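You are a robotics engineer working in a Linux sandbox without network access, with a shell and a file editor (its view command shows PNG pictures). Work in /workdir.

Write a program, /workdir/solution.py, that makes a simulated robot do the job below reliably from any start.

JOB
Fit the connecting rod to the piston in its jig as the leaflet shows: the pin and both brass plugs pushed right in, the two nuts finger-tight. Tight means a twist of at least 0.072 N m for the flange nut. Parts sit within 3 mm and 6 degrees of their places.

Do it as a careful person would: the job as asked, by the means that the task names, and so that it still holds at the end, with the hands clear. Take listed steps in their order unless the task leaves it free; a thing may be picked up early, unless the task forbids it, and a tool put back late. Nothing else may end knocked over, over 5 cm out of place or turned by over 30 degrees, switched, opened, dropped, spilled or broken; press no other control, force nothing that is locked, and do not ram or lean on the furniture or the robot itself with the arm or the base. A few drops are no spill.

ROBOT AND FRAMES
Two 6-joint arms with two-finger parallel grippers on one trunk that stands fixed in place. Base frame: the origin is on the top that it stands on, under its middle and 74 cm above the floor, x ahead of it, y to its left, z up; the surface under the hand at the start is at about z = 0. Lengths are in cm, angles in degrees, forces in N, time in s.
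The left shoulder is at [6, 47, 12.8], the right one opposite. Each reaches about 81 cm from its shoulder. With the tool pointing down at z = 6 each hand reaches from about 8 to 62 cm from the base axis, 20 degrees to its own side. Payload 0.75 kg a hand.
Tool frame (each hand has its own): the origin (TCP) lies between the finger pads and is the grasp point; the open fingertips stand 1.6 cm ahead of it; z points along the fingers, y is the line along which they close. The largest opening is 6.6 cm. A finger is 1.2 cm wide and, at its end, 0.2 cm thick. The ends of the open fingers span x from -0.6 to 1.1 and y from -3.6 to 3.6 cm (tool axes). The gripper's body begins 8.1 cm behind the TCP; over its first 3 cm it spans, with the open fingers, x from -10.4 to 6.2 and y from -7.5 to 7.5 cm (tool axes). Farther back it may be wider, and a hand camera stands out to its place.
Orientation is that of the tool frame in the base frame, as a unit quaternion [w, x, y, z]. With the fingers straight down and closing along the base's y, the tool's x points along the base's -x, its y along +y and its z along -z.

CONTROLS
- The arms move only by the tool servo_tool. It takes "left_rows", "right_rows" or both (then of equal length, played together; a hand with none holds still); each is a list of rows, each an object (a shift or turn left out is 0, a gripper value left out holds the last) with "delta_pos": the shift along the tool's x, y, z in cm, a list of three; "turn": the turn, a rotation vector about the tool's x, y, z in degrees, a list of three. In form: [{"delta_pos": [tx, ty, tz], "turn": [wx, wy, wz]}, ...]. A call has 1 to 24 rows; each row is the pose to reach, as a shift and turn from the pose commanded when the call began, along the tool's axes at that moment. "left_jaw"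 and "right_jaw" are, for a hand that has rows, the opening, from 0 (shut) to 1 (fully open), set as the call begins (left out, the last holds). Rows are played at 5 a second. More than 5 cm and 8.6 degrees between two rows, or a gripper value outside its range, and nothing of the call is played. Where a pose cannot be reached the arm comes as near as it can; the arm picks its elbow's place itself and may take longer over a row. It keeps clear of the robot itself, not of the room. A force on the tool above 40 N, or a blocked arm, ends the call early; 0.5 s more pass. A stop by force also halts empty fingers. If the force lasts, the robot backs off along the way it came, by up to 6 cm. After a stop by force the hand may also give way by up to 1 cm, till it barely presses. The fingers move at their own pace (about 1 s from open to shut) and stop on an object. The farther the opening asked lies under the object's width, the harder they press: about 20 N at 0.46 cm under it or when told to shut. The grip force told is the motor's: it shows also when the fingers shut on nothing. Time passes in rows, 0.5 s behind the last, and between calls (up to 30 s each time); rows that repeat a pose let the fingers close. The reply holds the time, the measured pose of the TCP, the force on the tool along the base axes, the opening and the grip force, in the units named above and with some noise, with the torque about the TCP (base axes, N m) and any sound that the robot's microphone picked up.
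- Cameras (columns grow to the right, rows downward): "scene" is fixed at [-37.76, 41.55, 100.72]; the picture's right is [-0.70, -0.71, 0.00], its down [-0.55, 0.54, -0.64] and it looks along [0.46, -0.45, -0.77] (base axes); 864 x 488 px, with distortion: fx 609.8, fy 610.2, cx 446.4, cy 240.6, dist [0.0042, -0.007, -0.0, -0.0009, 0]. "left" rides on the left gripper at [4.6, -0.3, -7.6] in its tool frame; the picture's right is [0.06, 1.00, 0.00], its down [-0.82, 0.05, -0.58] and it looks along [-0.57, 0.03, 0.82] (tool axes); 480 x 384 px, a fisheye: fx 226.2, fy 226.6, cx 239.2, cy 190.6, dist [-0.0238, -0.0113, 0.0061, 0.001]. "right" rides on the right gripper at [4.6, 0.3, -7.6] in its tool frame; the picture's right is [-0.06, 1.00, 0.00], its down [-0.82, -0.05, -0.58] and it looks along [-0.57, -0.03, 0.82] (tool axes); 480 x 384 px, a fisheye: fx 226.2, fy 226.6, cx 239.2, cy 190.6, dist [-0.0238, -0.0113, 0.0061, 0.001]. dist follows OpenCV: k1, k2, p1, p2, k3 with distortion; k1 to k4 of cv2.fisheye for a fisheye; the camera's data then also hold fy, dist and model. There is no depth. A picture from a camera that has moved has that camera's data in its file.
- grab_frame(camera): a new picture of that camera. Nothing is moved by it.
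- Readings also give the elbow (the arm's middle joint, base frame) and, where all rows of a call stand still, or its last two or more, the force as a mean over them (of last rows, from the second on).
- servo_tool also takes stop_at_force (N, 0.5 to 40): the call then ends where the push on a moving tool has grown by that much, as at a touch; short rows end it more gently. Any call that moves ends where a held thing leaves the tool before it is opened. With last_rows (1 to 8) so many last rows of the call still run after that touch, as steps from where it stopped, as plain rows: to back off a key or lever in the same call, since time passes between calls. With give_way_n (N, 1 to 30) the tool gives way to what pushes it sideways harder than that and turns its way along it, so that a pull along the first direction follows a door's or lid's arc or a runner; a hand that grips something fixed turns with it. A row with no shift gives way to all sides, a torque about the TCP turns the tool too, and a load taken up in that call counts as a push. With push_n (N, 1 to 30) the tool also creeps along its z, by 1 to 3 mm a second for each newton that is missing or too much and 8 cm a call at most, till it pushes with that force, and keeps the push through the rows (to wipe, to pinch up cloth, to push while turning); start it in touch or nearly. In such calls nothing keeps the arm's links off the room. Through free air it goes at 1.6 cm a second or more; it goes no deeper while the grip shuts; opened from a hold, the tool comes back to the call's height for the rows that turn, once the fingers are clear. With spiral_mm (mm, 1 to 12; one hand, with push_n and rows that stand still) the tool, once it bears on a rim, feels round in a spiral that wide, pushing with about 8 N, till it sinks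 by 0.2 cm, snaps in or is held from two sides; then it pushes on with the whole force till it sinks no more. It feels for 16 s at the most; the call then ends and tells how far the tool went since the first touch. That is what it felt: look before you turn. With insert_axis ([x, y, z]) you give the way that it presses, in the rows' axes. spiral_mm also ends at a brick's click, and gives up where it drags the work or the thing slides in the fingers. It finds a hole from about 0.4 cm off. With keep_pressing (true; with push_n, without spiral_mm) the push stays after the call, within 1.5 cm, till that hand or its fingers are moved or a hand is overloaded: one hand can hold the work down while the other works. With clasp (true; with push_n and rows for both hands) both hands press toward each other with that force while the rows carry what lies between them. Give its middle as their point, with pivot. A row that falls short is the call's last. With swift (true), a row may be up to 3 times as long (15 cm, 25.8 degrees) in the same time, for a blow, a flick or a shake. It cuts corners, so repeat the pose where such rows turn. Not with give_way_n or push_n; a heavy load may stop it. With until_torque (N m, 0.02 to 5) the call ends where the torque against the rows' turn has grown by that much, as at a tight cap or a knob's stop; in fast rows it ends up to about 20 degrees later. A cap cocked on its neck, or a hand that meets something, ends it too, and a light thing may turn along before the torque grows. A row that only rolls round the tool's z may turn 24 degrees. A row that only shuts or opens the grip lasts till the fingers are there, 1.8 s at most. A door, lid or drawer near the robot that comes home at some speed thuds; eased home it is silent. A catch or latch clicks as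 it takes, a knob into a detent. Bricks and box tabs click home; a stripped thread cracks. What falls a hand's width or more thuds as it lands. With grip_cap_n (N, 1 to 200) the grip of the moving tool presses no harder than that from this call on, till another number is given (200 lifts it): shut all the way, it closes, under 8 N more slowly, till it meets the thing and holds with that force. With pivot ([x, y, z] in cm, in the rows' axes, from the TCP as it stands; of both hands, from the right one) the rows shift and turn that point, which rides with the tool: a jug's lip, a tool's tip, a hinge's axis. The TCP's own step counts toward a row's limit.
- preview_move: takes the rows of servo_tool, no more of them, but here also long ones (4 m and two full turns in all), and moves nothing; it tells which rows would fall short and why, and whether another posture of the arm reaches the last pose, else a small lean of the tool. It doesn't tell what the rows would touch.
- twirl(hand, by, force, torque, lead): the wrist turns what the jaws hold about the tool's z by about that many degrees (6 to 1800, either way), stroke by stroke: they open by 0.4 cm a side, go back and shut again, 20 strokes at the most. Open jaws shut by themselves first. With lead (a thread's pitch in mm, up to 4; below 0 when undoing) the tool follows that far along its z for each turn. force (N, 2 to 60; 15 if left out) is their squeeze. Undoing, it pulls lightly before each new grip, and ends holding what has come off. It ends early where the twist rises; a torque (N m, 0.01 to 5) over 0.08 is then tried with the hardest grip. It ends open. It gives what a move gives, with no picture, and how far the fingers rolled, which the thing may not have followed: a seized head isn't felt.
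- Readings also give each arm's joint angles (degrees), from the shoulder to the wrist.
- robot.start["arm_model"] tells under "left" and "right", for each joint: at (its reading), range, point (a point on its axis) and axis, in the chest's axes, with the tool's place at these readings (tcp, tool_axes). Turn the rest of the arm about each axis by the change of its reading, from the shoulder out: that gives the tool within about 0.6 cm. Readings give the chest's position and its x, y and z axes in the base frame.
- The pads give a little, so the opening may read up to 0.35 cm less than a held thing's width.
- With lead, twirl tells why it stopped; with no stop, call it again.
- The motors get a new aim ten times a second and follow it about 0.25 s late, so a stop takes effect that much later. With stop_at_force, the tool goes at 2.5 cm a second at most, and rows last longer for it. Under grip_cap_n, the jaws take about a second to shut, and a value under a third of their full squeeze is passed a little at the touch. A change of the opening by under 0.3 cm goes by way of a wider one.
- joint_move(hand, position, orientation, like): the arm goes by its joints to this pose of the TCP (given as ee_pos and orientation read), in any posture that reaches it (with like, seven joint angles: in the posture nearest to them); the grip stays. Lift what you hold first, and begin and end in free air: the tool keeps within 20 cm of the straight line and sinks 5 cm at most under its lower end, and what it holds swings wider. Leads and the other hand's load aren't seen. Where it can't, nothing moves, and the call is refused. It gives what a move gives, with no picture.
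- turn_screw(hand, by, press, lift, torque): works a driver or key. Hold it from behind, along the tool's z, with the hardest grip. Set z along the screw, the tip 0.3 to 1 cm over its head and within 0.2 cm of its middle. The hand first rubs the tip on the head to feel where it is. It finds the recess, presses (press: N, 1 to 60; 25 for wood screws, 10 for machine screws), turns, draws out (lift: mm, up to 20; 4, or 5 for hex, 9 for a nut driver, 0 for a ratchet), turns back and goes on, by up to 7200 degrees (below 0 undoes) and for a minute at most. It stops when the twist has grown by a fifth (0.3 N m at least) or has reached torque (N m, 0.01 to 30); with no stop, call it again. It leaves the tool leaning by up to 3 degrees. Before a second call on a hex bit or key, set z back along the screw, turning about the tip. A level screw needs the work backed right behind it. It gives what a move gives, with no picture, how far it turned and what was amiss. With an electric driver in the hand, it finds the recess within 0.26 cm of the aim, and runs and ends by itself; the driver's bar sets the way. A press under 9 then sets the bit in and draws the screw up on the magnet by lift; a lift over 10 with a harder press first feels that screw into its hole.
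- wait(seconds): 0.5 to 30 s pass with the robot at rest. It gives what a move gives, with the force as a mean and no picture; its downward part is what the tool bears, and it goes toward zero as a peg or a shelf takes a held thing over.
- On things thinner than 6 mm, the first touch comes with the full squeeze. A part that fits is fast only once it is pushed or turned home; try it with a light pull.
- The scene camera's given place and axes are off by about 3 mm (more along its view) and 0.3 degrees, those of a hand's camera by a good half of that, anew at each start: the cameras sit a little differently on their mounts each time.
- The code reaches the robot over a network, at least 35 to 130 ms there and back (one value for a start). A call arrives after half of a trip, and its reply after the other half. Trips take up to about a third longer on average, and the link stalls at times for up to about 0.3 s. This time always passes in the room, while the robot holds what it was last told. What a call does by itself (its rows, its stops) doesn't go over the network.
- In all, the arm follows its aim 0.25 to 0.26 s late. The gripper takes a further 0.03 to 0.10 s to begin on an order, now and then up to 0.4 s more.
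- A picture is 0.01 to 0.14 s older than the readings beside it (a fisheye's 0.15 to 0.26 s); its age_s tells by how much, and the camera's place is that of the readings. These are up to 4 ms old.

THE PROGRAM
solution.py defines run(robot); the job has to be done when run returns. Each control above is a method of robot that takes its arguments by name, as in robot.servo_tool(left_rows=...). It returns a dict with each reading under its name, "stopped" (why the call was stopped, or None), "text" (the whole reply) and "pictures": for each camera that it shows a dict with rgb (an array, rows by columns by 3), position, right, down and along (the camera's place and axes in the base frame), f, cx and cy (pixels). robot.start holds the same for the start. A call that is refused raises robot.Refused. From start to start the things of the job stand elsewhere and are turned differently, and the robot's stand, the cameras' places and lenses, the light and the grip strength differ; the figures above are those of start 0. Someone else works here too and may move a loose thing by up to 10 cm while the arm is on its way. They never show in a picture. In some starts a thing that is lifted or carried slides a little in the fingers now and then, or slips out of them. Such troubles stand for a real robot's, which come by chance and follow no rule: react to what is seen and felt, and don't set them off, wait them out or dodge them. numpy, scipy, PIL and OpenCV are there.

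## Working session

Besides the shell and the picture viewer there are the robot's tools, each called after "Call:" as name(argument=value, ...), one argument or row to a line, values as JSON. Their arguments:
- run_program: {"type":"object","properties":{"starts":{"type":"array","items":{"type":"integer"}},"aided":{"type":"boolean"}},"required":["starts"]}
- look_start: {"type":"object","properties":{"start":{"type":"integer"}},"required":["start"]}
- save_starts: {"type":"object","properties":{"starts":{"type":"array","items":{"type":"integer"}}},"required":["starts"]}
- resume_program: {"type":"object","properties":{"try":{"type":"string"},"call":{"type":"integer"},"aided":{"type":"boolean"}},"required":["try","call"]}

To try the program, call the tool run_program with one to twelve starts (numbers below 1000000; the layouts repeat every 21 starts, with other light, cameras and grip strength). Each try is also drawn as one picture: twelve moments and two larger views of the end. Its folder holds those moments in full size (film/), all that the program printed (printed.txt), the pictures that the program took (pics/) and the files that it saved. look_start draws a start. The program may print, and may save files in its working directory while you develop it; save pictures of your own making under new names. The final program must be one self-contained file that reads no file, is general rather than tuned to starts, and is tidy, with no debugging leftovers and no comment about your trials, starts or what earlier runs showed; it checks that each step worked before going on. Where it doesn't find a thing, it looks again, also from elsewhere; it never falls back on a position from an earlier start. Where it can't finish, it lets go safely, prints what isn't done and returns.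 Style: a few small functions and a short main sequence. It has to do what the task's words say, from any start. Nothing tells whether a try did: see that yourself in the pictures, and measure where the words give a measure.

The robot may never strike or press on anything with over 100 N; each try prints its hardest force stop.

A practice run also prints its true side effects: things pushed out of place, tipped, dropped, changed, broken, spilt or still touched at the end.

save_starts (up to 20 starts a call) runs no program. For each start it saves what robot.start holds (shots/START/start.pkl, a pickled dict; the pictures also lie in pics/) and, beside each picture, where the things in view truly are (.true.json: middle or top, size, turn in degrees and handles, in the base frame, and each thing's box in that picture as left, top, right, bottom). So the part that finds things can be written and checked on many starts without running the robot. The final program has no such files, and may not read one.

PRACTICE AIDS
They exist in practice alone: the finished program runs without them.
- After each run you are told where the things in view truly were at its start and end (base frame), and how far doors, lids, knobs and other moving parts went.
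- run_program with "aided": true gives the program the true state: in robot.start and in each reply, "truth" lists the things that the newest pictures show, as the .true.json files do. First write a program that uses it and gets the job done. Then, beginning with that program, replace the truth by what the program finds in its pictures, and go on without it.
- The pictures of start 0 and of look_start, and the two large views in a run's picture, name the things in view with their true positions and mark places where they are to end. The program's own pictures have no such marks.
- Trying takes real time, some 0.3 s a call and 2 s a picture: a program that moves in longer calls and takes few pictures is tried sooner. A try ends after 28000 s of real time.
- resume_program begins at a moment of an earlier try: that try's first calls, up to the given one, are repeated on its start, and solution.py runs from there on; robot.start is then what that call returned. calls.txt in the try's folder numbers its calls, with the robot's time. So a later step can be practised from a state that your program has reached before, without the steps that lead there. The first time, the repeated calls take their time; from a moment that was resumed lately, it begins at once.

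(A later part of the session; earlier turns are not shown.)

```bash
cd /workdir; cat src/f_bench.py src/g_parts.py
```

```text
# ---------------------------------------------------------------- the bench from above

CELL, LIFT = 0.25, 4.5
GRID = np.stack(np.meshgrid(np.arange(-24, 56, CELL), np.arange(-64, 64, CELL), indexing="ij"), -1)
LEVELS = (0, 0.4, 0.8, 1.2, 1.7, 2.3, 3, 4, 5.5, 7, 9, 11, 13, 15, 18, 21, 24, 27)
BODY = (((0, 0, 0), (0, 0, 5.1), 5, 4), ((-0.6, 0, 0), (-11.4, 0, 60), 3.2, 4),     # capsules: foot, axis, radius, weight
        ((6, 47, 4), (0, 0, 2), 11.2, 4), ((6, 47, 0), (0, 0, 16), 8.5, 1))


def around(place, radius):
    return norm(GRID - place[:2], axis=-1) < radius


def cells(points):
    index = np.clip(np.round((points[..., :2] - GRID[0, 0]) / CELL).astype(int), 0, np.array(GRID.shape[:2]) - 1)
    return index[..., 0], index[..., 1]


def disc(radius):
    return cv2.getStructuringElement(cv2.MORPH_ELLIPSE, (2 * round(radius / CELL) + 1,) * 2)


def tops(solids):
    """The height of solids over each cell."""
    heights = np.zeros(GRID.shape[:2], np.float32)
    for solid in solids:
        for face in solid[np.cross(solid[:, 1] - solid[:, 0], solid[:, 2] - solid[:, 0])[:, 2] > 1e-6]:
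            i, j = cells(face)
            patch = heights[i.min():i.max() + 1, j.min():j.max() + 1]
            cover = cv2.fillConvexPoly(np.zeros_like(patch), np.c_[j - j.min(), i - i.min()], face[:, 2].max())
            np.maximum(patch, cover, out=patch)
    return heights


def carve(pictures, ignored=None):
    """For each cell the lowest height through which a picture sees bare bench, or the ignored shape at its pose."""
    heights = np.full(GRID.shape[:2], 28, np.float32)
    for picture in pictures:
        red, blue, _ = cv2.split(picture.tones())
        bare = np.uint8((red + blue < 0.13) & (abs(red - blue) < 0.17))
        if ignored:
            bare |= cv2.dilate(picture.silhouette(*ignored), np.ones((7, 7)))
        bare = cv2.erode(bare, np.ones((3, 3)))
        eye = picture.camera[:3, 3]
        distance = norm(GRID - eye[:2], axis=-1)
        for z in LEVELS:
            todo = np.nonzero((heights > z) & (distance < 1.8 * (eye[2] - z)))
            u, v = picture.pixels(np.insert(GRID[todo], 2, z, 1)).round().astype(int).T
            heights[todo] = np.where(np.pad(bare, 1)[np.clip(v + 1, 0, 385), np.clip(u + 1, 0, 481)], z, heights[todo])
    return heights


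def plan_view(pictures, grid):
    """The tones just above the bench, as the median over the pictures that look down on them."""
    points = np.insert(grid, 2, 0.9, -1)
    stack = np.array([picture.sample(picture.tones(), points) for picture in pictures])
    for tones, picture in zip(stack, pictures):
        eye = picture.camera[:3, 3]
        tones[norm(grid - eye[:2], axis=-1) > 1.1 * eye[2]] = np.nan
    stack.sort(0)
    return np.nan_to_num(np.take_along_axis(stack, np.isfinite(stack).sum(0, keepdims=True) // 2 % len(stack), 0)[0])


def likeness(tones, colour):
    mean, spread = np.float32(colour)
    return np.exp(-0.5 * (((tones - mean) / spread) ** 2).sum(-1))


def patches(tones, grid, size, colour, count):
    """The oblongs of a size that best have a colour and stand out from their surroundings: their scores and poses."""
    step = grid[1, 0, 0] - grid[0, 0, 0]
    radius = int((norm(size) / 2 + 1) / step)
    window = np.moveaxis(np.mgrid[-radius:radius + 1, -radius:radius + 1, 0:1][..., 0], 0, -1) * step

    def mean(image, mask):
        return cv2.filter2D(image, -1, np.float32(mask / mask.sum()))

    scores, yaws, alike = [], range(0, 180, 15), likeness(tones, colour)
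    for yaw in yaws:
        along, across, _ = np.moveaxis(apply(Rz(-yaw), window), -1, 0)
        beyond, beside = abs(along) - size[0] / 2, abs(across) - size[1] / 2
        core, ends, sides = (beyond < -0.1) & (beside < -0.1), abs(beyond - 0.5) < 0.3, abs(beside - 0.5) < 0.3
        strips = [ends & (beside < 0) & (k * along > 0) for k in (1, -1)]
        strips += [sides & (beyond < 0) & (k * across > 0) for k in (1, -1)]
        inner = mean(tones, core)
        contrast = 1 - 1 / (1 + np.array([(mean(tones, s) - inner) ** 2 @ np.float32([100, 100, 8]) for s in strips]))
        scores.append(mean(alike, core) * np.sqrt(contrast[:2].mean(0)) * contrast[2:].min(0))
    best, which, found = np.max(scores, 0), np.argmax(scores, 0), []
    for _ in range(count):
        i = np.unravel_index(best.argmax(), best.shape)
        found.append((best[i], at(*grid[i][:2]) @ Rz(yaws[which[i]])))
        best[norm(grid - grid[i], axis=-1) < 0.8 * size[1]] = 0
    return found


HAND_BODY = np.vstack([lattice(-3.5, 2.5, -7.5, 7.5, -10.2, -7.3, 3), lattice(2.5, 6.2, -2, 2, -11.5, -7.8, 2.5),
                       lattice(-12.5, -7, -3.3, 3.3, -14, -9.7, 3), lattice(-3, 3, -3, 3, -23, -12, 6)])


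@lru_cache(maxsize=None)
def finger_points(gap):
    """Points on the edges of the fingers: those of their tips, and the rest."""
    points = Shape(finger_solids(gap), 0.4).points
    return points[points[:, 2] > -1.5], points[points[:, 2] < -1.5][::3]


def hand_points(gap):
    return np.vstack([HAND_BODY, *[points[::2] for points in finger_points(round(gap))]])


def in_robot(points):
    """How deep points reach into the robot's trunk or into a foot of its arms, with a margin."""
    points, depth = np.where([False, True, False], abs(points), points), 0
    for foot, axis, radius, weight in BODY:
        along = np.clip((points - foot) @ axis / np.dot(axis, axis), 0, 1)
        depth = np.maximum(depth, weight * (radius - norm(points - foot - along[..., None] * axis, axis=-1)))
    return depth


def penalty(depth):
    return 10 * np.sqrt(depth) + 10 * np.maximum(depth - 0.3, 0)


class Room:
    """The heights of what stands on the bench, and what it costs to put a hand somewhere among it."""

    def __init__(self, heights, exact, floor=0):
        self.heights, self.exact, self.floor = heights, cv2.dilate(exact, disc(0.25)), floor
        self.near, self.close, self.wide = (cv2.dilate(heights, disc(radius)) for radius in (0.25, 0.75, 1.5))

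    def depth(self, points):
        """How deep points reach into things or into the robot itself, with a margin."""
        index, level = cells(points), points[..., 2] - 1.25
        return np.max([self.close[index] - level, np.clip(self.wide[index] - level, 0, 0.3), in_robot(points)], 0)

    def cost(self, arm, T, points=HAND_BODY):
        """Below 10 is fair for a hand at T."""
        strain = arm.strain(T)
        return strain if strain == np.inf else strain + penalty(self.depth(arm.body(T, points)).max())

    def grip_cost(self, arm, T, gap):
        """The cost of reaching down to T with open fingers."""
        tips, rest = (apply(T, points) for points in finger_points(round(gap, 1)))
        cost = np.inf if tips[:, 2].min() < self.floor + 0.05 else self.cost(arm, T)
        if cost < np.inf:
            cost += (arm.strain(at(z=LIFT) @ T) + self.cost(arm, T @ at(z=-LIFT))) / 2 + 8 * abs(T[2, 1])
            cost += penalty(max(in_robot(tips).max(), in_robot(rest).max()))
            cost += sum(12 * np.clip(heights[cells(points)] - points[:, 2], 0, 1.5).mean() ** 0.5
                        for points, heights in ((tips, self.heights), (tips, self.near), (rest, self.near)))
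            cost += sum(20 * np.clip(self.exact[cells(points)] - points[:, 2], 0, 1.5).max() for points in (tips, rest))
        return cost

    def route(self, arm, end, points):
        """Poses that take some points of the hand and its load clear of everything to a pose."""
        def leg(start, path):
            places = np.array([arm.body(T, points) for T in [start, *path]])
            depths = self.depth(np.concatenate([places[1:], (places[1:] + places[:-1]) / 2])).max(1)
            return len(path) + penalty(depths).sum(), depths.max(), path

        def ways_out(T):
            home, sideways = unit(arm.shoulder[:2, 3] - T[:2, 3]), unit(T[:2, 1])
            vias = [at(*(home * back), up) @ T for up, back in product((0, 4, 9, 16, 24), (0, 8, -8))]
            vias += [at(*(sideways * step)) @ T for step in (7, -7)]
            ways = [leg(T, line(T, via)) for via in vias if arm.strain(via) < 9 or via is vias[0]]
            inward = min([leg(T, path + arm.swing(path[-1], arm.drawn_in(path[-1]))) for *_, path in ways], key=RANK)
            return sorted([*ways, inward], key=RANK)

        cost, worst, best = leg(arm.aim, arm.swing(arm.aim, end))
        if worst > 0:
            for (a, d, out), (b, e, back) in product(ways_out(arm.aim), ways_out(end)):
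                if a + b + 4 < cost:
                    c, f, across = leg(out[-1], arm.swing(out[-1], back[-1]))
                    if a + b + c < cost:
                        cost, worst, best = a + b + c, max(d, e, f), out + across + back[-2::-1] + [end]
        note("route", len(best), cost - len(best), worst)
        if worst > 1 + max(self.depth(arm.body(T, points)).max() for T in (arm.aim, end)):
            raise Trouble(f"the {arm.name} arm finds no free way")
        return best

    def views(self, arm, target, distances, count):
        """Hand poses that look at a target from different sides: their costs and poses."""
        options, points = [], hand_points(OPEN)
        for azimuth, elevation, distance in product(range(0, 360, 20), (55, 70), distances):
            T = view(target, azimuth, elevation, distance)
            ray = np.linspace(target, (T @ arm.mount)[:3, 3], 20)[5:]
            cost = self.cost(arm, T, points) + 10 * (self.heights[cells(ray)] > ray[:, 2]).any()
            options.append([cost + (elevation - 55) / 15 + (distance - distances[0]) / 3, azimuth, T])
        chosen = []
        for _ in range(count):
            cost, azimuth, T = min(options, key=RANK)
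            chosen.append((cost, T))
            for option in options:
                option[0] += 16 * max(np.cos(np.radians(option[1] - azimuth)), 0) ** 2
        return sorted(chosen, key=lambda option: arm.joints_for(option[1])[5])


# ---------------------------------------------------------------- the parts

STEEL, DARK = ((0.18, 0.13, 0.03), (0.06, 0.06, 0.24)), ((0.2, 0.11, -0.3), (0.06, 0.06, 0.4))
BRASS, COPPER = ((0.3, -0.42, -0.05), (0.13, 0.24, 0.7)), ((0.53, -0.16, -0.2), (0.14, 0.13, 0.7))
ORANGE, BEIGE = ((0.78, -0.58, -0.2), (0.15, 0.2, 0.7)), ((0.19, 0.05, 0.1), (0.05, 0.045, 0.4))
GREY, WHITE = ((0.16, 0.12, -0.1), (0.05, 0.05, 0.35)), ((0.19, 0.11, 0.33), (0.07, 0.06, 0.3))
GLEAM = ((0.18, 0.13, 0.1), (0.06, 0.06, 0.6))
HALVES, ROLLS, AROUND = [Rz(0), Rz(180)], [Rx(a) for a in range(0, 360, 20)], range(0, 360, 30)


class Grip:
    """A way to hold a part: the fingertips reach beyond a point and close along the part's y, turned by across."""

    def __init__(self, point, across, lean, width, reach=0.0, cost=0.0, roll=0):
        self.pose = at(*point) @ Rx(roll) @ Rz(across) @ Ry(180 - lean) @ at(-0.315, 0, reach - 1.6)
        self.width, self.cost = width, cost


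@dataclass(eq=False)
class Part:
    name: str
    shape: Shape
    colour: tuple
    size: tuple     # of the patch that it makes from above
    lays: list      # its poses on the bench: those it can be used from, then those that need one turn more each
    turns: list     # the turns that leave it as it is
    grips: list     # for fitting it
    spare: list     # for laying it elsewhere


ROD = Part("connecting rod", Shape(rod_solids()), DARK, (12, 2),
           [[at(z=0.95) @ Ry(90) @ at(z=4)], [at(z=2.86) @ Rx(74.3) @ at(z=4)]], HALVES,
           [Grip((0, 0, -2.3), 90, 0, 1.9), Grip((0, 0, -3.1), 90, 0, 1.9, cost=1),
            *[Grip((0, 0, -5.3), 0, lean, 1.33, 0.6, cost=8) for lean in (50, -40)],
            *[Grip((0, 0, -2.4), 90, lean, 1.9, cost=8) for lean in (24, -24)]],
           [Grip((0, 0, -4.3), 0, lean, 1.4, 0.6) for lean in (65, 90, 115)]
           + [Grip((0, 0, -2.4), 90, lean, 1.9, 0.3) for lean in (50, -50, 75, -75)])
PIN = Part("pin", spindle((0.44, -2), (0.71, -2), (0.815, -1.89), (0.815, 1.89), (0.71, 2), (0.44, 2), (0.44, -2), ends=False),
           STEEL, (4, 1.6), [[at(z=0.8)]], [half @ roll for half in HALVES for roll in ROLLS],
           [Grip((-1, 0, -0.32), 0, 40, 1.55), Grip((-1.05, 0, -0.38), 0, 31, 1.55, cost=1)],
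           [Grip((0, 0, 0), 0, lean, 1.55, 0.4) for lean in (0, 25)])
PLUG = Part("plug", spindle((0.64, -1), (0.8, -0.83), (0.8, -0.22), (0.42, -0.22), (0.42, 1)),
            BRASS, (1.6, 1.4), [[at(z=0.68) @ Ry(20), at(z=0.8)], [at(z=1) @ Ry(-90)]], ROLLS,
            [Grip((-0.99, 0, -0.53), 0, 40, 1.5), Grip((-1.04, 0, -0.47), 0, 31, 1.5, cost=1)],
            [Grip((-0.57, 0, 0), 0, lean + 20, 1.5, 0.35) for lean in AROUND]
            + [Grip((-0.5, 0, 0), 0, lean, 1.5, 0.05, cost=3) for lean in range(-150, -29, 10)]
            + [Grip((0.5, 0, 0), 0, lean, 0.8, 0.1, cost=5) for lean in (0, -10, -20, -160, -170, 180)])
SHELL = Part("rod shell", Shape(moved(Ry(90), [arc(1.4, 1.55, -0.95, 0.95, -90, 90)]), 0.15), COPPER, (2.6, 1.9),
             [[at(z=1.55), at(z=1.55) @ Rx(60) @ at(y=-0.4)], [at(z=0.95) @ Ry(90) @ at(z=0.8)], [Rx(180)]], HALVES,
             [Grip((0, side * 0.85, -1.25), 90, lean, 1.85, cost=abs(lean) / 8) for side in (1, -1) for lean in (0, 15, -15)],
             [Grip((0, 0, -1.4), 90, lean, 1.85, 0.4) for lean in AROUND]
             + [Grip((0, 0, 0), 0, lean, 3, 0.85, 4, roll) for lean in range(-40, 51, 10) for roll in (0, 15, -15)]
             + [Grip((0, 0, -0.6), 0, lean, 3, cost=4) for lean in (140, -130, 160, -160)])
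MANDREL = Part("mandrel", spindle((1.7, -1.4), (1.7, -1.15), (1.4, -1.15), (1.4, 1.15), (1.7, 1.15), (1.7, 1.4)),
               ORANGE, (3.1, 2.8), [[at(z=1.7)], [at(z=1.4) @ Ry(90)]], PIN.turns,
               [Grip((0, 0, -0.6), 90, 0, 2.75)], [Grip((0, 0, 0), 0, lean, 3.35, 0.7) for lean in (50, -40)])
CAP = Part("rod cap", Shape(cap_solids(), 0.2), DARK, (6.6, 1.9),
           [[at()], [at(0, 1.1, 3.5) @ Rx(90)], [at(-1.1, 0, 0.92) @ Ry(90), at(z=2.25) @ Rx(180)]], HALVES,
           [Grip((0, 0, 1), 90, lean, 1.85, cost=abs(lean) / 8) for lean in (0, 20, -20)],
           [Grip((0, y * np.sign(lean), 1.1), 90, lean, 1.85, 0.4) for y in (0.3, 2) for lean in (40, -40, 50)]
           + [Grip((0, 2.1 * np.sign(lean), 1.1), 90, lean, 1.85, 0.4) for lean in (-130, 140)]
           + [Grip((0, -2.6, 1.12), 0, lean, 2.25, 0.4, roll=90) for lean in (40, -40, 50, -50, 70, -70)])
NUT = Part("nut", Shape([lathe([(0.84, 0), (0.84, 0.13)]), lathe([(0.75, 0.13), (0.75, 1)], 6),
                         lathe([(0.43, -0.01), (0.43, 1.01)], 12)], 0.15), BRASS, (1.6, 1.4),
           [[at(), at(z=0.25) @ Ry(15)], [at(z=0.72) @ Ry(95) @ at(z=-0.5) @ Rz(30)], [at(z=1) @ Rx(180)]],
           [Rz(a) for a in range(0, 360, 60)], [Grip((-0.2, 0, 0.3), 0, 0, 1.3)],
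           [Grip((0, 0, 0.25 + abs(lean) / 150), across, lean, width, cost=abs(lean) / 20 + across / 30)
            for across, width in ((0, 1.3), (90, 1.4)) for lean in (20, -20, 35, -35, 50, -50)]
           + [Grip((0, 0, 0.1), across, lean, 1.6, 0.3, cost=3) for across in (0, 90) for lean in range(45, 316, 15)])


def colour_share(pictures, part, T):
    """How well the part's silhouette at T is filled with its colour, and set off by it from its surroundings."""
    shares = []
    for picture in pictures:
        inside, alike = picture.silhouette(part.shape, T), likeness(picture.tones(), part.colour)
        rim = cv2.dilate(inside, np.ones((9, 9))) - cv2.dilate(inside, np.ones((3, 3)))
        within, beside = (alike[(mask > 0) & np.isfinite(alike)] for mask in (inside, rim))
        shares.append(within.sum() / (len(within) + 2 * beside.sum() + 1))
    return np.mean(shares)


def match(pictures, part, poses, shifts, spread, count=1, others=(), axes=at()):
    """The best fit of a part from some poses and shifts: its merit and its pose."""
    fits = [fit(pictures, part.shape, T, spread, (4, 3, 2, 2), others, axes)
            for T in search(pictures, part.shape, poses, shifts, others)[:count]]
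    return max([(score * np.sqrt(colour_share(pictures, part, T)), T) for T, score, _ in fits], key=RANK)


def tilts(part, T, *angles):
    """A part's pose, and that pose tilted in eight directions."""
    middle = at(*apply(T, part.shape.points.mean(0)))
    return [T] + [middle @ Rz(way) @ Ry(angle) @ Rz(-way) @ inv(middle) @ T for angle, way in product(angles, range(0, 360, 45))]


def recognise(pictures, part, place):
    """How a part would have to lie near a place to look as it does in the pictures: the merit and the pose."""
    shifts, level = lattice(-1.1, 1.1, -1.1, 1.1, -0.1, 1.5, 0.1), [0.3, 0.3, 0.3, 0.5, 0.5, 10]
    yaws = np.arange(0, 360, min(20, 60 / part.size[0]))
    flat = max([match(pictures, part, [at(*place[:2]) @ Rz(yaw) @ lay for yaw in yaws], shifts, level, 2)
                for lay in sum(part.lays, [])], key=RANK)
    merit, T = match(pictures, part, tilts(part, flat[1], 20, 40), lattice(*[-0.4, 0.4] * 3, 0.1), [0.3] * 3 + [10] * 3, 3)
    return max(flat, (0.9 * merit, T), key=RANK)
```

```bash
cd /workdir; cat src/h_station.py src/i_finding.py
```

```text
# ---------------------------------------------------------------- the work station

FEET = (((0, 0), 6, 4), ((6, 47), 12, 1.5), ((6, -47), 12, 1.5), ((-7, 47), 9, 8), ((-7, -47), 9, 8))
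JIG_VIEWS = ((90, 45, 34), (125, 55, 30), (60, 60, 29), (90, 68, 27), (105, 50, 29), (75, 50, 29))


class Station:
    """Both arms and what they have seen."""

    def __init__(self, robot):
        self.arms, self.refused = [Arm(robot, "left"), Arm(robot, "right")], robot.Refused
        self.room, self.busy, self.surveys = Room(tops([]), tops([])), None, 0
        self.pictures, self.known, self.leads, self.load = [], {}, [], None
        self.unfitted = [ROD, PIN, PLUG, PLUG, SHELL, MANDREL, CAP, NUT, NUT]

    def go(self, arm, T, gap=None, hold=0):
        """Take an arm to T, the other one being out of its way."""
        if self.busy not in (None, arm):
            self.park(self.busy)
        self.busy = arm
        points = [hand_points(arm.gap), self.load.points if self.load else hand_points(gap or 0)]
        try:
            path = [arm.aim, *self.room.route(arm, T, np.vstack(points))]
            arm.follow(path[1:] + [T] * hold, gap)
        except Trouble:
            arm.shunned.append(T)
            raise
        arm.trail.append(path)

    def park(self, arm):
        """Take an arm aside; where no way leads there, it first goes back the way that it came."""
        try:
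            self.go(arm, at(26, 47 * arm.side, 33) @ DOWN)
        except Trouble:
            if not arm.trail:
                raise
            arm.follow(arm.trail.pop()[::-1])
            self.park(arm)
        self.busy, arm.trail = None, []

    def look(self, arm, T):
        self.go(arm, T, OPEN, hold=2)
        return arm.look()

    def survey(self):
        """Look over the whole bench, each time from somewhat other places."""
        turn = (0, 25, -25)[self.surveys % 3]
        self.surveys += 1
        self.pictures = [self.look(arm, at(x, y * arm.side, 31) @ Rz(turn) @ DOWN @ Ry(lean)) for arm in self.arms
                         for x, y, lean in ((24, 40, 0), (27, 22, 0), (17, 15, 0), (6, 23, 12))]

    def map(self):
        """Turn the survey into a view from above and the heights of all things."""
        heights = carve(self.pictures)
        rim = cv2.convexHull(cv2.findNonZero(np.uint8(heights == 0)))
        self.bench = cv2.erode(cv2.fillConvexPoly(np.zeros_like(heights), rim, 1), disc(1), borderValue=0) > 0
        heights *= self.bench
        for foot, radius, height in FEET:
            heights[around(foot, radius)] = np.minimum(heights, height)[around(foot, radius)]
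            self.bench &= ~around(foot, radius - 1) | (heights == 0)
        self.bench &= heights < 28
        self.plan = plan_view(self.pictures, GRID) * self.bench[..., None]
        self.carved = heights
        self.set_known()

    def set_known(self, **solids):
        """Put the exact heights of known things in the place of the carved ones."""
        self.known.update(solids)
        self.exact = tops(sum(self.known.values(), []))
        near = cv2.dilate(self.exact, disc(1.5)) > 0
        self.heights = np.where(self.exact > 0, self.exact, np.minimum(self.carved, np.where(near, 3.5, 28)))
        self.room = Room(np.maximum(self.heights, 2), self.exact)

    def room_about(self, pictures, part, T):
        """What close pictures show to stand round a part."""
        seen = carve(pictures, (part.shape, T))
        self.carved = np.minimum(self.carved, np.maximum(seen, 2))
        self.set_known()
        near = around(T[:3, 3], 8) & (self.exact == 0)
        return Room(np.where(near, np.minimum(seen, np.maximum(self.heights, 3.5)), self.heights),
                    tops(self.others(part)), apply(T, part.shape.points)[:, 2].min())

    def others(self, part):
        """The known solids that may hide a part."""
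        return [solid for name, solids in self.known.items() if name != part.name for solid in solids]

    def forget(self, part, T):
        """Strike a part that has been taken off the map."""
        self.plan[cv2.dilate(tops(moved(at(z=1) @ T, part.shape.solids)), disc(1)) > 0] = 0
        self.leads = [lead for lead in self.leads if norm(lead[1][:2] - T[:2, 3]) > 2]

    def calibrate(self):
        """Find the jig, and by it the errors of both arms."""
        for arm in self.arms:
            arm.mount = find_mount([picture for picture in self.pictures if picture.arm is arm])
        self.map()
        guesses = [T @ Rz(yaw) for _, T in patches(self.plan, GRID, (13.2, 13.2), BEIGE, 3) for yaw in range(0, 180, 15)]
        self.calibration = None
        for arm, overview in zip(self.arms, self.pictures[2::4]):
            rough = sight([overview], JIG, guesses, 4)[0]
            rough = at(*rough[:2, 3]) @ Rz(heading(rough[:, 0]) % 180)
            self.calibration = self.calibration or Calibration(self.arms, rough)
            poses = [view([*rough[:2, 3], 9], -azimuth * arm.side, *rest) for azimuth, *rest in JIG_VIEWS]
            for T in [T for T in poses if self.room.cost(arm, T, hand_points(OPEN)) < 10][:4]:
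                self.pictures.append(self.look(arm, T))
                self.calibration.add(self.pictures[-1], *sight(self.pictures[-1:], JIG, [rough], 1))
        self.jig = self.calibration.refine(self.pictures)
        self.known["jig"] = moved(self.jig, JIG.solids)
        self.map()

    def find_holder(self):
        """Find the rod's holder. Its pose is that of the rod in it."""
        fits = []
        for _, T in patches(self.plan, GRID, (9.6, 9), GREY, 3):
            pictures = sorted(self.pictures, key=lambda picture: norm(picture.pixels(T[:3, 3]) - picture.centre))[:3]
            fits.append(sight(pictures, HOLDER, [T @ at(z=13) @ Rz(yaw) for yaw in range(0, 180, 15)], 3, [1, 1, 0.1, 0.3, 0.3, 5]))
        note("holder", [(score, six(T)) for T, score, _ in fits])
        self.holder = max(fits, key=itemgetter(1))[0]
        self.set_known(holder=moved(self.holder, HOLDER.solids))
        if ROD in self.unfitted:
            self.set_known(**{ROD.name: moved(self.holder, ROD.shape.solids)})
            self.leads.append((ROD, self.holder[:3, 3]))

    def inspect(self, target, distances, count=3):
        """Pictures of a target from several sides, by the arm that gets there best."""
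        views = {arm: self.room.views(arm, target, distances, count) for arm in self.arms}
        arm = min(self.arms, key=lambda arm: sum(min(cost, 30) for cost, _ in views[arm]) - 3 * (arm is self.busy))
        note("views", arm.name, np.array([cost for cost, _ in views[arm]]))
        pictures = []
        for cost, T in views[arm]:
            with suppress(Trouble):
                pictures += [self.look(arm, T)] if cost < 25 else []
        return pictures


# ---------------------------------------------------------------- finding parts

RIVALS = {PLUG: NUT, NUT: PLUG}
FAINT, DOUBTFUL, SURE = 0.12, 0.17, 0.26


def stripes(pictures, T):
    """How far the shading of a pin at T runs along it, as that of a polished cylinder does (0 to 1)."""
    sums = np.zeros(2)
    for picture in pictures:
        ends = picture.pixels(apply(T, [(-1.5, 0, 0), (1.5, 0, 0)]))
        inside = cv2.erode(picture.silhouette(PIN.shape, T), np.ones((7, 7))) > 0
        (c, s), (gx, gy) = unit(ends[1] - ends[0]), (g[inside] for g in picture.gradients())
        sums += norm(gx * s - gy * c, axis=1).sum(), (norm(gx * c + gy * s, axis=1) + 0.5).sum()
    return min(sums[0] / (4 * sums[1] + 1), 1)


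def spot(station, pictures, part, place):
    """The likeliest part of a kind within 12 cm of a place: its merit and its pose."""
    i, j = cells(place)
    grid, best = GRID[max(i - 48, 0):i + 48, max(j - 48, 0):j + 48], (0, None)
    found = patches(plan_view(pictures, grid), grid, part.size, part.colour, 24 if part is PIN else 4)
    for score, patch in found + [(1, at(*place))]:
        if best[0] < SURE and score > 0.12:
            merit, T = recognise(pictures, part, patch[:3, 3])
            merit *= 1.2 * np.sqrt(stripes(pictures, T)) if part is PIN else 1
            rival = recognise(pictures, RIVALS[part], patch[:3, 3])[0] if part in RIVALS else 0
            note("spot", part.name, score, merit, rival, six(T))
            if rival > max(merit, DOUBTFUL):
                station.leads.append((RIVALS[part], T[:3, 3]))
            else:
                best = max(best, (merit, T), key=RANK)
    return best


def likely_places(station, part):
    """Where the survey suggests that a part lies. The pin hardly stands out, so its holder is a clue too."""
    found = patches(station.plan, GRID, part.size, GLEAM if part is PIN else part.colour, 6)
    if part is PIN:
        found[1:1] = patches(station.plan[::2, ::2], GRID[::2, ::2], (17.6, 4.8), WHITE, 1)
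    return [T[:3, 3] for _, T in found]


def comb(station, part, places):
    """Look closely at places on the bench till a part is surely found: its merit, its pose and the pictures."""
    best, visited = (DOUBTFUL, None, None), []
    for place in places:
        if (best[0] < SURE and all(norm(place[:2] - other[:2]) > 1.5 for _, other in station.leads)
                and all(norm(place[:2] - other[:2]) > 5 for other in visited)):
            note("look for", part.name, place)
            visited.append(place)
            pictures = station.inspect([*place[:2], 1], (17, 22, 28))
            if len(pictures) > 1:
                best = max(best, (*spot(station, pictures, part, place), pictures), key=RANK)
    return best


def examine(station, part, T, reach=0.8):
    """Look at a part that should be within some reach of T among the known things: its merit, its pose and the pictures."""
    pictures = station.inspect(T[:3, 3], (17, 22, 28), 2)
    if not pictures:
        raise Trouble(f"there is no view of the {part.name}")
    shifts = lattice(-reach, reach, -reach, reach, -0.8, reach, 0.1)
    merit, found = match(pictures, part, tilts(part, T, *np.arange(12, 16 * reach, 12)), shifts, [0.3] * 3 + [8] * 3, 3,
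                         station.others(part))
    note("examine", part.name, merit, six(inv(T) @ found))
    if merit > FAINT:
        station.set_known(**{part.name: moved(found, part.shape.solids)})
    return merit, found, pictures


def find(station, part, seat):
    """The pose of a part and close pictures of it: by its seat or holder if it was last there, or else on the bench.

    The bench is surveyed anew where it is not found.
    """
    for attempt in range(3):
        if attempt:
            station.survey()
            station.map()
            station.find_holder()
        leads = [place for kind, place in station.leads[::-1] if kind is part]
        for home in [seat.pose] * bool(seat.way[2]) + [station.holder] * (part is ROD):
            if any(norm(place[:2] - home[:2, 3]) < 4 for place in leads):
                merit, T, pictures = examine(station, part, home, 2)
                if merit > DOUBTFUL:
                    return T, pictures
        station.set_known(**{part.name: []})
        station.leads = [lead for lead in station.leads if lead[0] is not part and not attempt]
        _, T, pictures = comb(station, part, leads[:2] + likely_places(station, part))
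        if pictures:
            return T, pictures
    raise Lost(f"the {part.name} is not to be found")
```

```bash
cd /workdir; cat src/j_handling.py src/k_steps.py
```

```text
# ---------------------------------------------------------------- choosing a grip

UP, TIP = np.array([0, 0, 1.0]), np.array([0.315, 0, 1.6])
PLAY, EMPTY, STEEPEST = 0.9, 0.45, -0.47
DETOUR, UNFIT, SAG = 10, 150, 0.06
FEELERS = ((0, 0), (0.1, 0), (-0.1, 0), (0, 0.1), (0, -0.1), (0, 0), (0.2, 0), (-0.2, 0), (0, 0))


@dataclass
class Seat:
    """Where a part is to go along a way. It is free, and it is let go, so far short of there."""
    pose: np.ndarray
    way: np.ndarray
    free: float
    release: float
    slack: float = 0.25     # by which it may stop short of that
    cost: float = 0
    roll: float = None      # that the wrist should have there
    on_bench: bool = False

    def short(self, distance):
        return at(*(-distance * self.way)) @ self.pose


def bench_seat(T):
    return Seat(T, -UP, 2, 0.1, np.inf, on_bench=True)


def best_seat(station, arm, hold, seats):
    """The seat that an arm serves best with the tool at hold in the part's frame, and the cost of it."""
    def cost(seat):
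        tool = seat.short(seat.release) @ hold
        twist = 0 if seat.roll is None else abs(arm.joints_for(tool)[5] - seat.roll) / 30
        return seat.cost + twist + station.room.cost(arm, tool) + arm.strain(seat.short(seat.free + 1) @ hold)
    return min([(cost(seat), seat) for seat in seats], key=RANK)


def grips_at(room, arms, part, T, grips):
    """The ways to take a part that lies at T, the cheapest first: cost, arm, grip and tool pose."""
    tools = [(grip, T @ turn @ grip.pose) for grip, turn in product(grips, part.turns)]
    options = [(grip.cost + room.grip_cost(arm, tool, grip.width + PLAY), arm, grip, tool)
               for grip, tool in tools if tool[2, 2] < STEEPEST for arm in arms]
    return sorted([option for option in options if option[0] < np.inf], key=RANK)


def free_places(station, part):
    """Poses on bare bench, the nearest to the jig first."""
    bare = cv2.erode(np.uint8(station.bench & (station.heights < 0.5) & ~around(np.zeros(2), 11)), disc(part.size[0] / 2 + 2.5))
    places = sorted(GRID[::14, ::14][bare[::14, ::14] > 0], key=lambda place: norm((place - station.jig[:2, 3]) * [1, 2]))
    return [at(*place) @ Rz(yaw) for place in places[:30:3] for yaw in AROUND]


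class Planner:
    """Chooses how to take a part: for its seat at once, or to lay it on the bench first so that it is taken better."""

    def __init__(self, station, part, seats):
        self.arms, self.part, self.seats = station.arms, part, seats
        self.room, self.places = Room(station.heights, station.exact), free_places(station, part)
        costs = {(arm, grip): best_seat(station, arm, grip.pose, seats)[0] for arm, grip in product(self.arms, part.grips)}
        self.seat_costs = {key: cost - min(costs.values()) for key, cost in costs.items() if cost < np.inf}

    def choose(self, room, T, ranks):
        """The cost, arm, grip and tool pose of the best way to take the part from T, and the seats to bring it to.

        On the way it may be put down in its lays of so many ranks.
        """
        options = [(cost + seat_cost, *pick, self.seats) for (arm, grip), seat_cost in self.seat_costs.items()
                   for cost, *pick in grips_at(room, [arm], self.part, T, [grip])]
        best = min([(UNFIT, None, None, None, None), *options], key=RANK)
        picks = grips_at(room, self.arms, self.part, T, self.part.spare + self.part.grips) if ranks and best[0] > DETOUR else []
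        for rank, (cost, arm, grip, tool) in product(range(ranks), picks):
            if cost + DETOUR * (rank + 1) + 2 < best[0]:
                onward, seat = self.best_place(arm, grip, rank)
                best = min(best, (cost + DETOUR + onward, arm, grip, tool, [seat]), key=RANK)
        return best

    @lru_cache(maxsize=500)
    def best_place(self, arm, grip, rank):
        """Where a grip best puts the part down in a lay of a rank: the cost from there on, and the seat."""
        best = (np.inf, None)
        for (k, lay), turn in product(enumerate(self.part.lays[rank]), self.part.turns):
            for n, place in enumerate(self.places if (lay @ turn @ grip.pose)[2, 2] < STEEPEST else []):
                if best[0] > DETOUR * rank + 2:
                    cost = self.room.grip_cost(arm, at(z=0.1) @ place @ lay @ turn @ grip.pose, grip.width + PLAY)
                    if cost + DETOUR * rank < min(best[0], UNFIT):
                        best = min(best, (cost + self.onward(n, rank, k if rank else 0), bench_seat(place @ lay @ turn)), key=RANK)
        return best

    @lru_cache(maxsize=2000)
    def onward(self, n, rank, k):
        return self.choose(self.room, self.places[n] @ self.part.lays[rank][k], rank)[0]


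# ---------------------------------------------------------------- taking and placing

class Load:
    """A part in a hand."""

    def __init__(self, arm, part, grip, pose):
        self.arm, self.part, self.grip, self.pose = arm, part, grip, pose
        self.origin, self.sure = arm.tool @ pose, False

    @property
    def points(self):
        return apply(self.pose, self.part.shape.points[::4])

    def measure(self):
        """See how the part really sits between the fingers, where it may have slid. Gives the picture."""
        picture = self.arm.look()
        if self.arm.gap < EMPTY:
            raise Trouble(f"the {self.part.name} has slipped out")
        tool, shape = picture.tool, self.part.shape
        poses = [tool @ at(*TIP) @ Ry(angle) @ at(*-TIP) @ self.pose for angle in range(-18, 19, 2)]
        downward, anywhere = lattice(0, 0, 0, 0, -1.2, 0.5, 0.05), lattice(-1.1, 1.1, 0, 0, -0.5, 1, 0.08) @ tool[:3, :3].T
        guesses = [(1.15, tool @ self.pose)] + [(trust, T) for trust, slides in ((1, downward), (0.72, anywhere))
                                                for T in search([picture], shape, poses, slides)[:2]]
        fits = [(trust, *fit([picture], shape, T, [0.1, 0.02, 0.1, 0.3, 2, 0.5], (4, 3, 2, 2, 2), axes=tool))
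                for trust, T in guesses]
        trust, T, score, _ = max(fits, key=lambda option: option[0] * option[2])
        note("in hand", self.part.name, self.arm.gap, trust, score, six(at(*-TIP) @ inv(tool) @ T @ inv(self.pose) @ at(*TIP))[::2])
        self.sure = score > 0.28
        if self.sure:
            self.pose = inv(tool) @ T
        return picture


def take(station, part, T, arm, grip, tool):
    """Take a part that was seen at T, with a last look from just above it."""
    station.leads.append((part, T[:3, 3]))
    station.go(arm, tool @ at(z=-LIFT), grip.width + PLAY, hold=2)
    merit, seen = match([arm.look()], part, [T], lattice(-1.2, 1.2, -1.2, 1.2, 0, 0, 0.05),
                        [0.3, 0.3, 0.05, 1, 1, 4], 1, station.others(part))
    note("last look", part.name, merit, seen[:3, 3] - T[:3, 3], six(seen @ inv(T))[3:])
    if merit < FAINT:
        raise Trouble(f"the {part.name} is no longer there")
    aim, outward = seen @ inv(T) @ tool, arm.outward(T)
    way = unit(tool[:3, 2] - 1.5 * (1 - norm(outward)) * UP)
    arm.shunned.append(tool)
    arm.settle(at(*(-2.2 * way)) @ aim, TIP, way, 0.1, 4)
    arm.advance(aim, TIP, way, 7)
    if norm(apply(aim, TIP) - apply(arm.tool, TIP)) < 0.45:
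        arm.grip(0)
    miss = six(at(*-TIP) @ inv(arm.tool) @ aim @ at(*TIP))
    note("gripped", part.name, arm.gap, miss)
    if abs(arm.gap - grip.width) > 0.35:
        let_go(station, arm, grip.width + PLAY)
        raise Trouble(f"the {part.name} was not gripped well")
    arm.shunned.pop()
    station.load = Load(arm, part, grip, at(*TIP) @ pose(miss * [1, 0, 1, 0, 1, 0]) @ at(*-TIP) @ inv(grip.pose))
    station.set_known(**{part.name: []})
    station.forget(part, T)
    arm.move(at(*((LIFT + 1) * UP + 3 * outward)) @ arm.aim, 1.5, 2)
    station.load.measure()


def let_go(station, arm, gap):
    arm.grip(gap)
    station.load = None
    arm.move(arm.aim @ at(z=-LIFT), 1.5, 2)


def put_down(station):
    """Let the load go, if it has not slipped out, and mark where it was."""
    load = station.load
    station.leads.append((load.part, apply(load.arm.tool, load.points).mean(0)))
    station.set_known(**{load.part.name: moved(load.arm.tool @ load.pose, load.part.shape.solids)})
    let_go(station, load.arm, load.grip.width + PLAY)


def jig_offset(station, picture, bore):
    """The small correction of poses by which the jig lies where a picture shows it; for the bore, the piston's turn too."""
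    load, jig = station.load, station.jig
    others = station.known[ROD.name] + (moved(picture.tool @ load.pose, load.part.shape.solids) if load else [])
    starts = [jig, *search([picture], JIG, [jig], lattice(*[-0.6, 0.6] * 3, 0.18), others)]
    T, score, _ = max([fit([picture], JIG, T, [1, 1, 1, 0.15, 0.15, 0.15], (6, 4, 3, 2, 2), others) for T in starts], key=itemgetter(1))
    note("jig offset", score, apply(T @ inv(jig), picture.tool[:3, 3]) - picture.tool[:3, 3])
    if bore:
        turned = search([picture], PISTON, [T @ Rz(yaw) for yaw in range(-4, 5)], np.zeros((1, 3)), others)[0]
        turned, sure, _ = fit([picture], PISTON, turned, [0.005] * 3 + [0.02, 0.02, 2], (2, 2), others)
        note("piston", sure, six(inv(T) @ turned)[5])
        T = turned if sure > 0.3 else T
    return T @ inv(jig) if score > 0.35 else at()


def insert(station, seats):
    """Bring the load to the best of some seats, trying a little to each side where it meets a rim.

    Gives that seat, and the pose that the part has reached.
    """
    load, arm = station.load, station.load.arm
    cost, seat = best_seat(station, arm, inv(load.pose), seats)
    way = seat.way @ seat.pose[:3, :3]
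    nose = way * (load.part.shape.points @ way).max()
    for attempt, offset in enumerate(FEELERS):
        if best_seat(station, arm, inv(load.pose), [seat])[0] > min(cost + 8, 60):
            raise Trouble(f"the {load.part.name} is not held so that it can be fitted")
        if attempt == 0:
            station.go(arm, seat.short(seat.free + 1.5) @ inv(load.pose))
        arm.move(seat.short(seat.free + 0.5) @ inv(load.pose), 1, 2)
        picture, bore = load.measure(), seat.way[2] == 0
        if not (load.sure or seat.on_bench):
            raise Trouble(f"the {load.part.name} is not seen well in the fingers")
        sideways = picture.tool[:3, 1]
        shift = at(*(offset[0] * np.cross(seat.way, sideways) + offset[1] * sideways + bore * SAG * UP))
        shift = shift if seat.on_bench else shift @ jig_offset(station, picture, bore)
        point, goal = apply(load.pose, nose), shift @ seat.short(seat.release)
        arm.settle(shift @ seat.short(seat.free) @ inv(load.pose), point, seat.way, 0.06 if seat.slack < 2 else 0.3, 6)
        start = arm.aim
        missing = arm.advance(goal @ inv(load.pose), point, seat.way)
        note("inserted", load.part.name, missing, offset, apply(inv(shift @ seat.pose) @ arm.tool, (-0.17, 0, 1.6)), apply(inv(shift @ seat.pose) @ arm.tool @ load.pose, (0, 0, 0)))
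        if missing < seat.slack * (1 + attempt / 16):
            return seat, at(*(-missing * seat.way)) @ goal
        arm.move(at(*-seat.way) @ start, 1)
    raise Trouble(f"the {load.part.name} does not go in")


def lay_aside(station):
    """Lay what a hand holds on the bench, or else put it back where it was taken."""
    load = station.load
    if load.arm.gap > EMPTY:
        seats = [bench_seat(place @ lay @ turn) for place in free_places(station, load.part)[::2]
                 for lays in load.part.lays for lay in lays for turn in load.part.turns
                 if (lay @ turn @ inv(load.pose))[2, 2] < STEEPEST]
        insert(station, seats or [Seat(load.origin, -UP, LIFT, 0.1, 0.4, on_bench=True)])
    put_down(station)


# ---------------------------------------------------------------- the steps

SHROUD = apply(Ry(90), tube(0.84, 2.5, -2.85, 2.85))
PUSHERS = [at(z=-0.3) @ Ry(180 - lean) @ at(0.17, 0, -1.6) for lean in (40, 31)]
# How far from the middle the fingertips end, their stroke, and the least merit of a part that is seen in the bore.
PUSHES = {PIN: (2.45, 3.5, 0.06), PLUG: (2.92, 1.5, 0.14)}


def install(station, part, seats, finish):
    """Find a part, bring it to one of its seats and finish it there, over again until that has worked. Gives the seat."""
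    for _ in range(14):
        try:
            if station.load:
                lay_aside(station)
            T, pictures = find(station, part, seats[0])
            room = station.room_about(pictures, part, T)
            cost, arm, grip, tool, goals = Planner(station, part, seats).choose(room, T, len(part.lays))
            note("choose", part.name, cost, arm and (arm.name, (part.grips + part.spare).index(grip), goals[0].on_bench and six(goals[0].pose)))
            if not arm:
                raise Trouble(f"the {part.name} is out of reach")
            take(station, part, T, arm, grip, tool)
            seat, reached = insert(station, goals)
            if seat.on_bench:
                put_down(station)
            else:
                station.leads.append((part, seat.short(seat.free)[:3, 3]))
                finish(station, part, seat, reached)
                station.forget(part, seat.short(seat.free))
                station.unfitted.remove(part)
                return seat
        except (Trouble, station.refused) as trouble:
            note("TROUBLE", part.name, trouble)
    raise Lost(f"the {part.name} could not be fitted")


def drop_in(station, part, seat, _):
    """Let a part go and see that it sits in its place."""
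    let_go(station, station.load.arm, station.load.grip.width + PLAY)
    merit, T, _ = examine(station, part, seat.pose)
    miss = six(inv(seat.pose) @ T)
    if merit < FAINT or norm(miss[:3]) > 0.4 or norm(miss[4:]) > 8 or abs(miss[3]) > 13 and part is not MANDREL:
        raise Trouble(f"the {part.name} does not sit right")


def bore_seats(jig, centre, sides, *distances):
    poses = [(jig @ Rz(side) @ at(centre, 0, BORE) @ Rx(roll), roll) for side in sides for roll in (0, 20, -20, 40, -40)]
    return [Seat(T, jig[:3, 0] * round(T[:3, 0] @ jig[:3, 0]), *distances, cost=abs(roll) / 8) for T, roll in poses]


def side_of(station, seat):
    return 180 * (seat.way @ station.jig[:3, 0] < 0)


def push_home(station, part, side):
    """Push a part that stands out of the bore right in with the shut fingertips. Tells whether it is there."""
    (depth, stroke, faint), tail = PUSHES[part], part.shape.points[:, 0].min()
    seats, missing = bore_seats(station.jig, -depth, [side], stroke, 0), np.inf
    for attempt, rise in enumerate((0, 0.1, 0.25, -0.1, 0.4, 0, 0.25, 0)):
        _, seat, arm, hold = min([(*best_seat(station, arm, hold, seats), arm, hold)
                                  for arm, hold in product(station.arms, PUSHERS)], key=RANK)
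        with suppress(Trouble):
            picture = station.look(arm, seat.pose @ hold @ at(z=-LIFT))
            goal = jig_offset(station, picture, True) @ seat.pose
            merit, T = match([picture], part, [goal @ at(-tail)], np.outer(np.arange(-stroke, 0.7, 0.05), seat.way),
                             [0.2, 0.02, 0.02, 0.1, 0.1, 0.1], 1, [apply(goal @ at(depth), SHROUD)], goal)
            end = depth - apply(inv(goal) @ T, (tail, 0, 0))[0]
            note("pushed", part.name, attempt, merit, end, missing)
            if missing < 0.3 + attempt / 20 and (merit < FAINT or end < 3 + attempt / 10):
                return merit > faint
            goal = at(z=rise) @ goal
            arm.grip(0)
            arm.settle(goal @ at(-stroke) @ hold, TIP, seat.way, 0.1, 4)
            start = arm.aim
            missing = arm.advance(goal @ hold, TIP, seat.way, 9 + attempt)
            arm.move(start, 1)
    raise Lost(f"the {part.name} sticks in the bore")


def push_in(station, part, seat, _):
    """Let a part go in the bore and push it home."""
    let_go(station, station.load.arm, 2.6)
    if not push_home(station, part, side_of(station, seat)):
        raise Trouble(f"the {part.name} has not stayed in the bore")


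def fit_plug(station, side):
    install(station, PLUG, bore_seats(station.jig, -1.8, [side], 2.8, 0.2, 0.3), push_in)


def secure_plug(station, side):
    """Push a plug home once more, or fit it anew if it has fallen out: the other plug and the rod may work it loose."""
    station.unfitted.append(PLUG)
    if push_home(station, PLUG, side):
        station.unfitted.remove(PLUG)
    else:
        fit_plug(station, side)


def top_seats(T, *distances, turns=HALVES, roll=None):
    return [Seat(T @ turn, -UP, *distances, roll=roll) for turn in turns]


def big_end(station):
    """Where the big end of the rod stands now: the jig's pockets leave it some play along the pin."""
    place = station.jig @ at(z=SPLIT)
    with suppress(Trouble):
        merit, T, _ = examine(station, ROD, place)
        if merit > FAINT:
            miss = inv(place) @ T
            place = place @ at(np.clip(miss[0, 3], -0.3, 0.3)) @ Rz(heading(miss[:, 0]))
    station.set_known(**{ROD.name: moved(place, ROD.shape.solids)})
    return place


def hover(arm, target):
    """Bring the fingertips to a height and about over a point."""
    for _ in range(5):
        miss = target - apply(arm.tool, (0, 0, 1.6))
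        note("hover", miss)
        if abs(miss[2]) < 0.12 and norm(miss[:2]) < 0.25:
            break
        arm.move(at(*(miss * [0.5, 0.5, 0.8])) @ arm.aim, 0.5)


def run_down(arm, foot, height):
    """Turn the held nut stroke by stroke, from a height over its foot, till it stops."""
    while True:
        start = arm.joints[5]
        stopped = arm.roll(125 - start, until_torque=0.07)
        height -= PITCH * (arm.joints[5] - start) / 360
        note("stroke", start, arm.joints[5] - start, stopped, height, apply(arm.tool, (0, 0, 1.6)) - foot, arm.gap)
        slipped = arm.gap < 0.9
        arm.grip(2.4)
        if slipped or height < (0.3 if stopped else -0.3) or abs(arm.joints[5] - start) < 10:
            return
        arm.roll(-60 * ((arm.joints[5] + 135) // 60))
        hover(arm, foot + UP * (max(height, 0) + 0.45))
        arm.grip(0)


def tighten(arm, foot):
    """Take the nut in the middle of the pads and turn it about its axis. Tells whether it has held against that."""
    arm.move(at(z=2) @ arm.aim, 1)
    tool = at(*(foot + 0.42 * UP)) @ Rz(heading(arm.tool[:, 0]) + 180 + 60 * (arm.joints[5] > 60)) @ DOWN @ at(*-TIP)
    arm.move(at(z=2) @ tool)
    arm.settle(at(z=1) @ tool, TIP, -UP, 0.1, 3)
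    arm.advance(tool, TIP, -UP)
    arm.grip(0)
    start, gap, before = arm.joints[5], arm.gap, arm.reply[arm.name + "_torque"]
    stopped = arm.follow([arm.aim @ at(*TIP) @ Rz(angle) @ at(*-TIP) for angle in np.linspace(1.5, 33, 22)], until_torque=0.11)
    note("tightened", stopped, arm.joints[5] - start, gap, arm.gap, before, arm.reply[arm.name + "_torque"])
    return 0.9 < gap < 1.6 and (stopped or arm.gap > gap + 0.08)


def screw_on(station, part, seat, reached):
    """Run a nut down its stud, tighten it and see that it is down."""
    arm, station.load = station.load.arm, None
    foot, height = np.r_[apply(arm.tool, (0.115, 0, 1.6))[:2], reached[2, 3] - seat.release], seat.release
    start = arm.aim
    for attempt in range(4):
        tight = False
        with suppress(Trouble):
            if attempt:
                station.go(arm, at(z=3) @ start, 2.4)
                hover(arm, foot + UP * (height + 0.45))
                arm.grip(0)
            run_down(arm, foot, height)
            tight = tighten(arm, foot)
        let_go(station, arm, 2.6)
        merit, T, _ = examine(station, part, at(*seat.pose[:3, 3]) @ Rz(heading(arm.tool[:, 0]) + 180))
        miss = T[:3, 3] - seat.pose[:3, 3]
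        if merit < DOUBTFUL or norm(miss[:2]) > 0.4:
            raise Trouble("the nut has not stayed on its stud")
        if tight and miss[2] < 0.2:
            return
        height = max(miss[2], 0)
    raise Lost("the nut does not come tight")


def assemble(station):
    station.survey()
    station.calibrate()
    station.find_holder()
    install(station, ROD, top_seats(station.jig @ at(z=SPLIT), 4.3, 0.05), drop_in)
    side = side_of(station, install(station, PIN, bore_seats(station.jig, 0, (0, 180), 5.7, 2.35, 0.8), push_in))
    fit_plug(station, side)
    fit_plug(station, side + 180)
    secure_plug(station, side)
    for part, *distances in ((SHELL, 2.2, 0.5), (MANDREL, 2.6, 0.05), (CAP, 4, 0.8)):
        install(station, part, top_seats(big_end(station), *distances), drop_in)
    for y in (STUD_Y, -STUD_Y):
        stud = big_end(station) @ at(0, y, CAP_HEIGHT)
        install(station, NUT, top_seats(stud, 1.7, 0.75, 0.18, turns=[Rz(a) for a in AROUND], roll=-115), screw_on)
    secure_plug(station, side + 180)
    secure_plug(station, side)


def run(robot):
    station = Station(robot)
    try:
        assemble(station)
    except (Trouble, Lost, robot.Refused) as trouble:
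        print(f"Stopped because {trouble}. Not done:", ", ".join(part.name for part in station.unfitted))
    for _ in range(3):
        with suppress(Trouble, robot.Refused):
            if station.load:
                lay_aside(station)
            if station.busy:
                station.park(station.busy)
```

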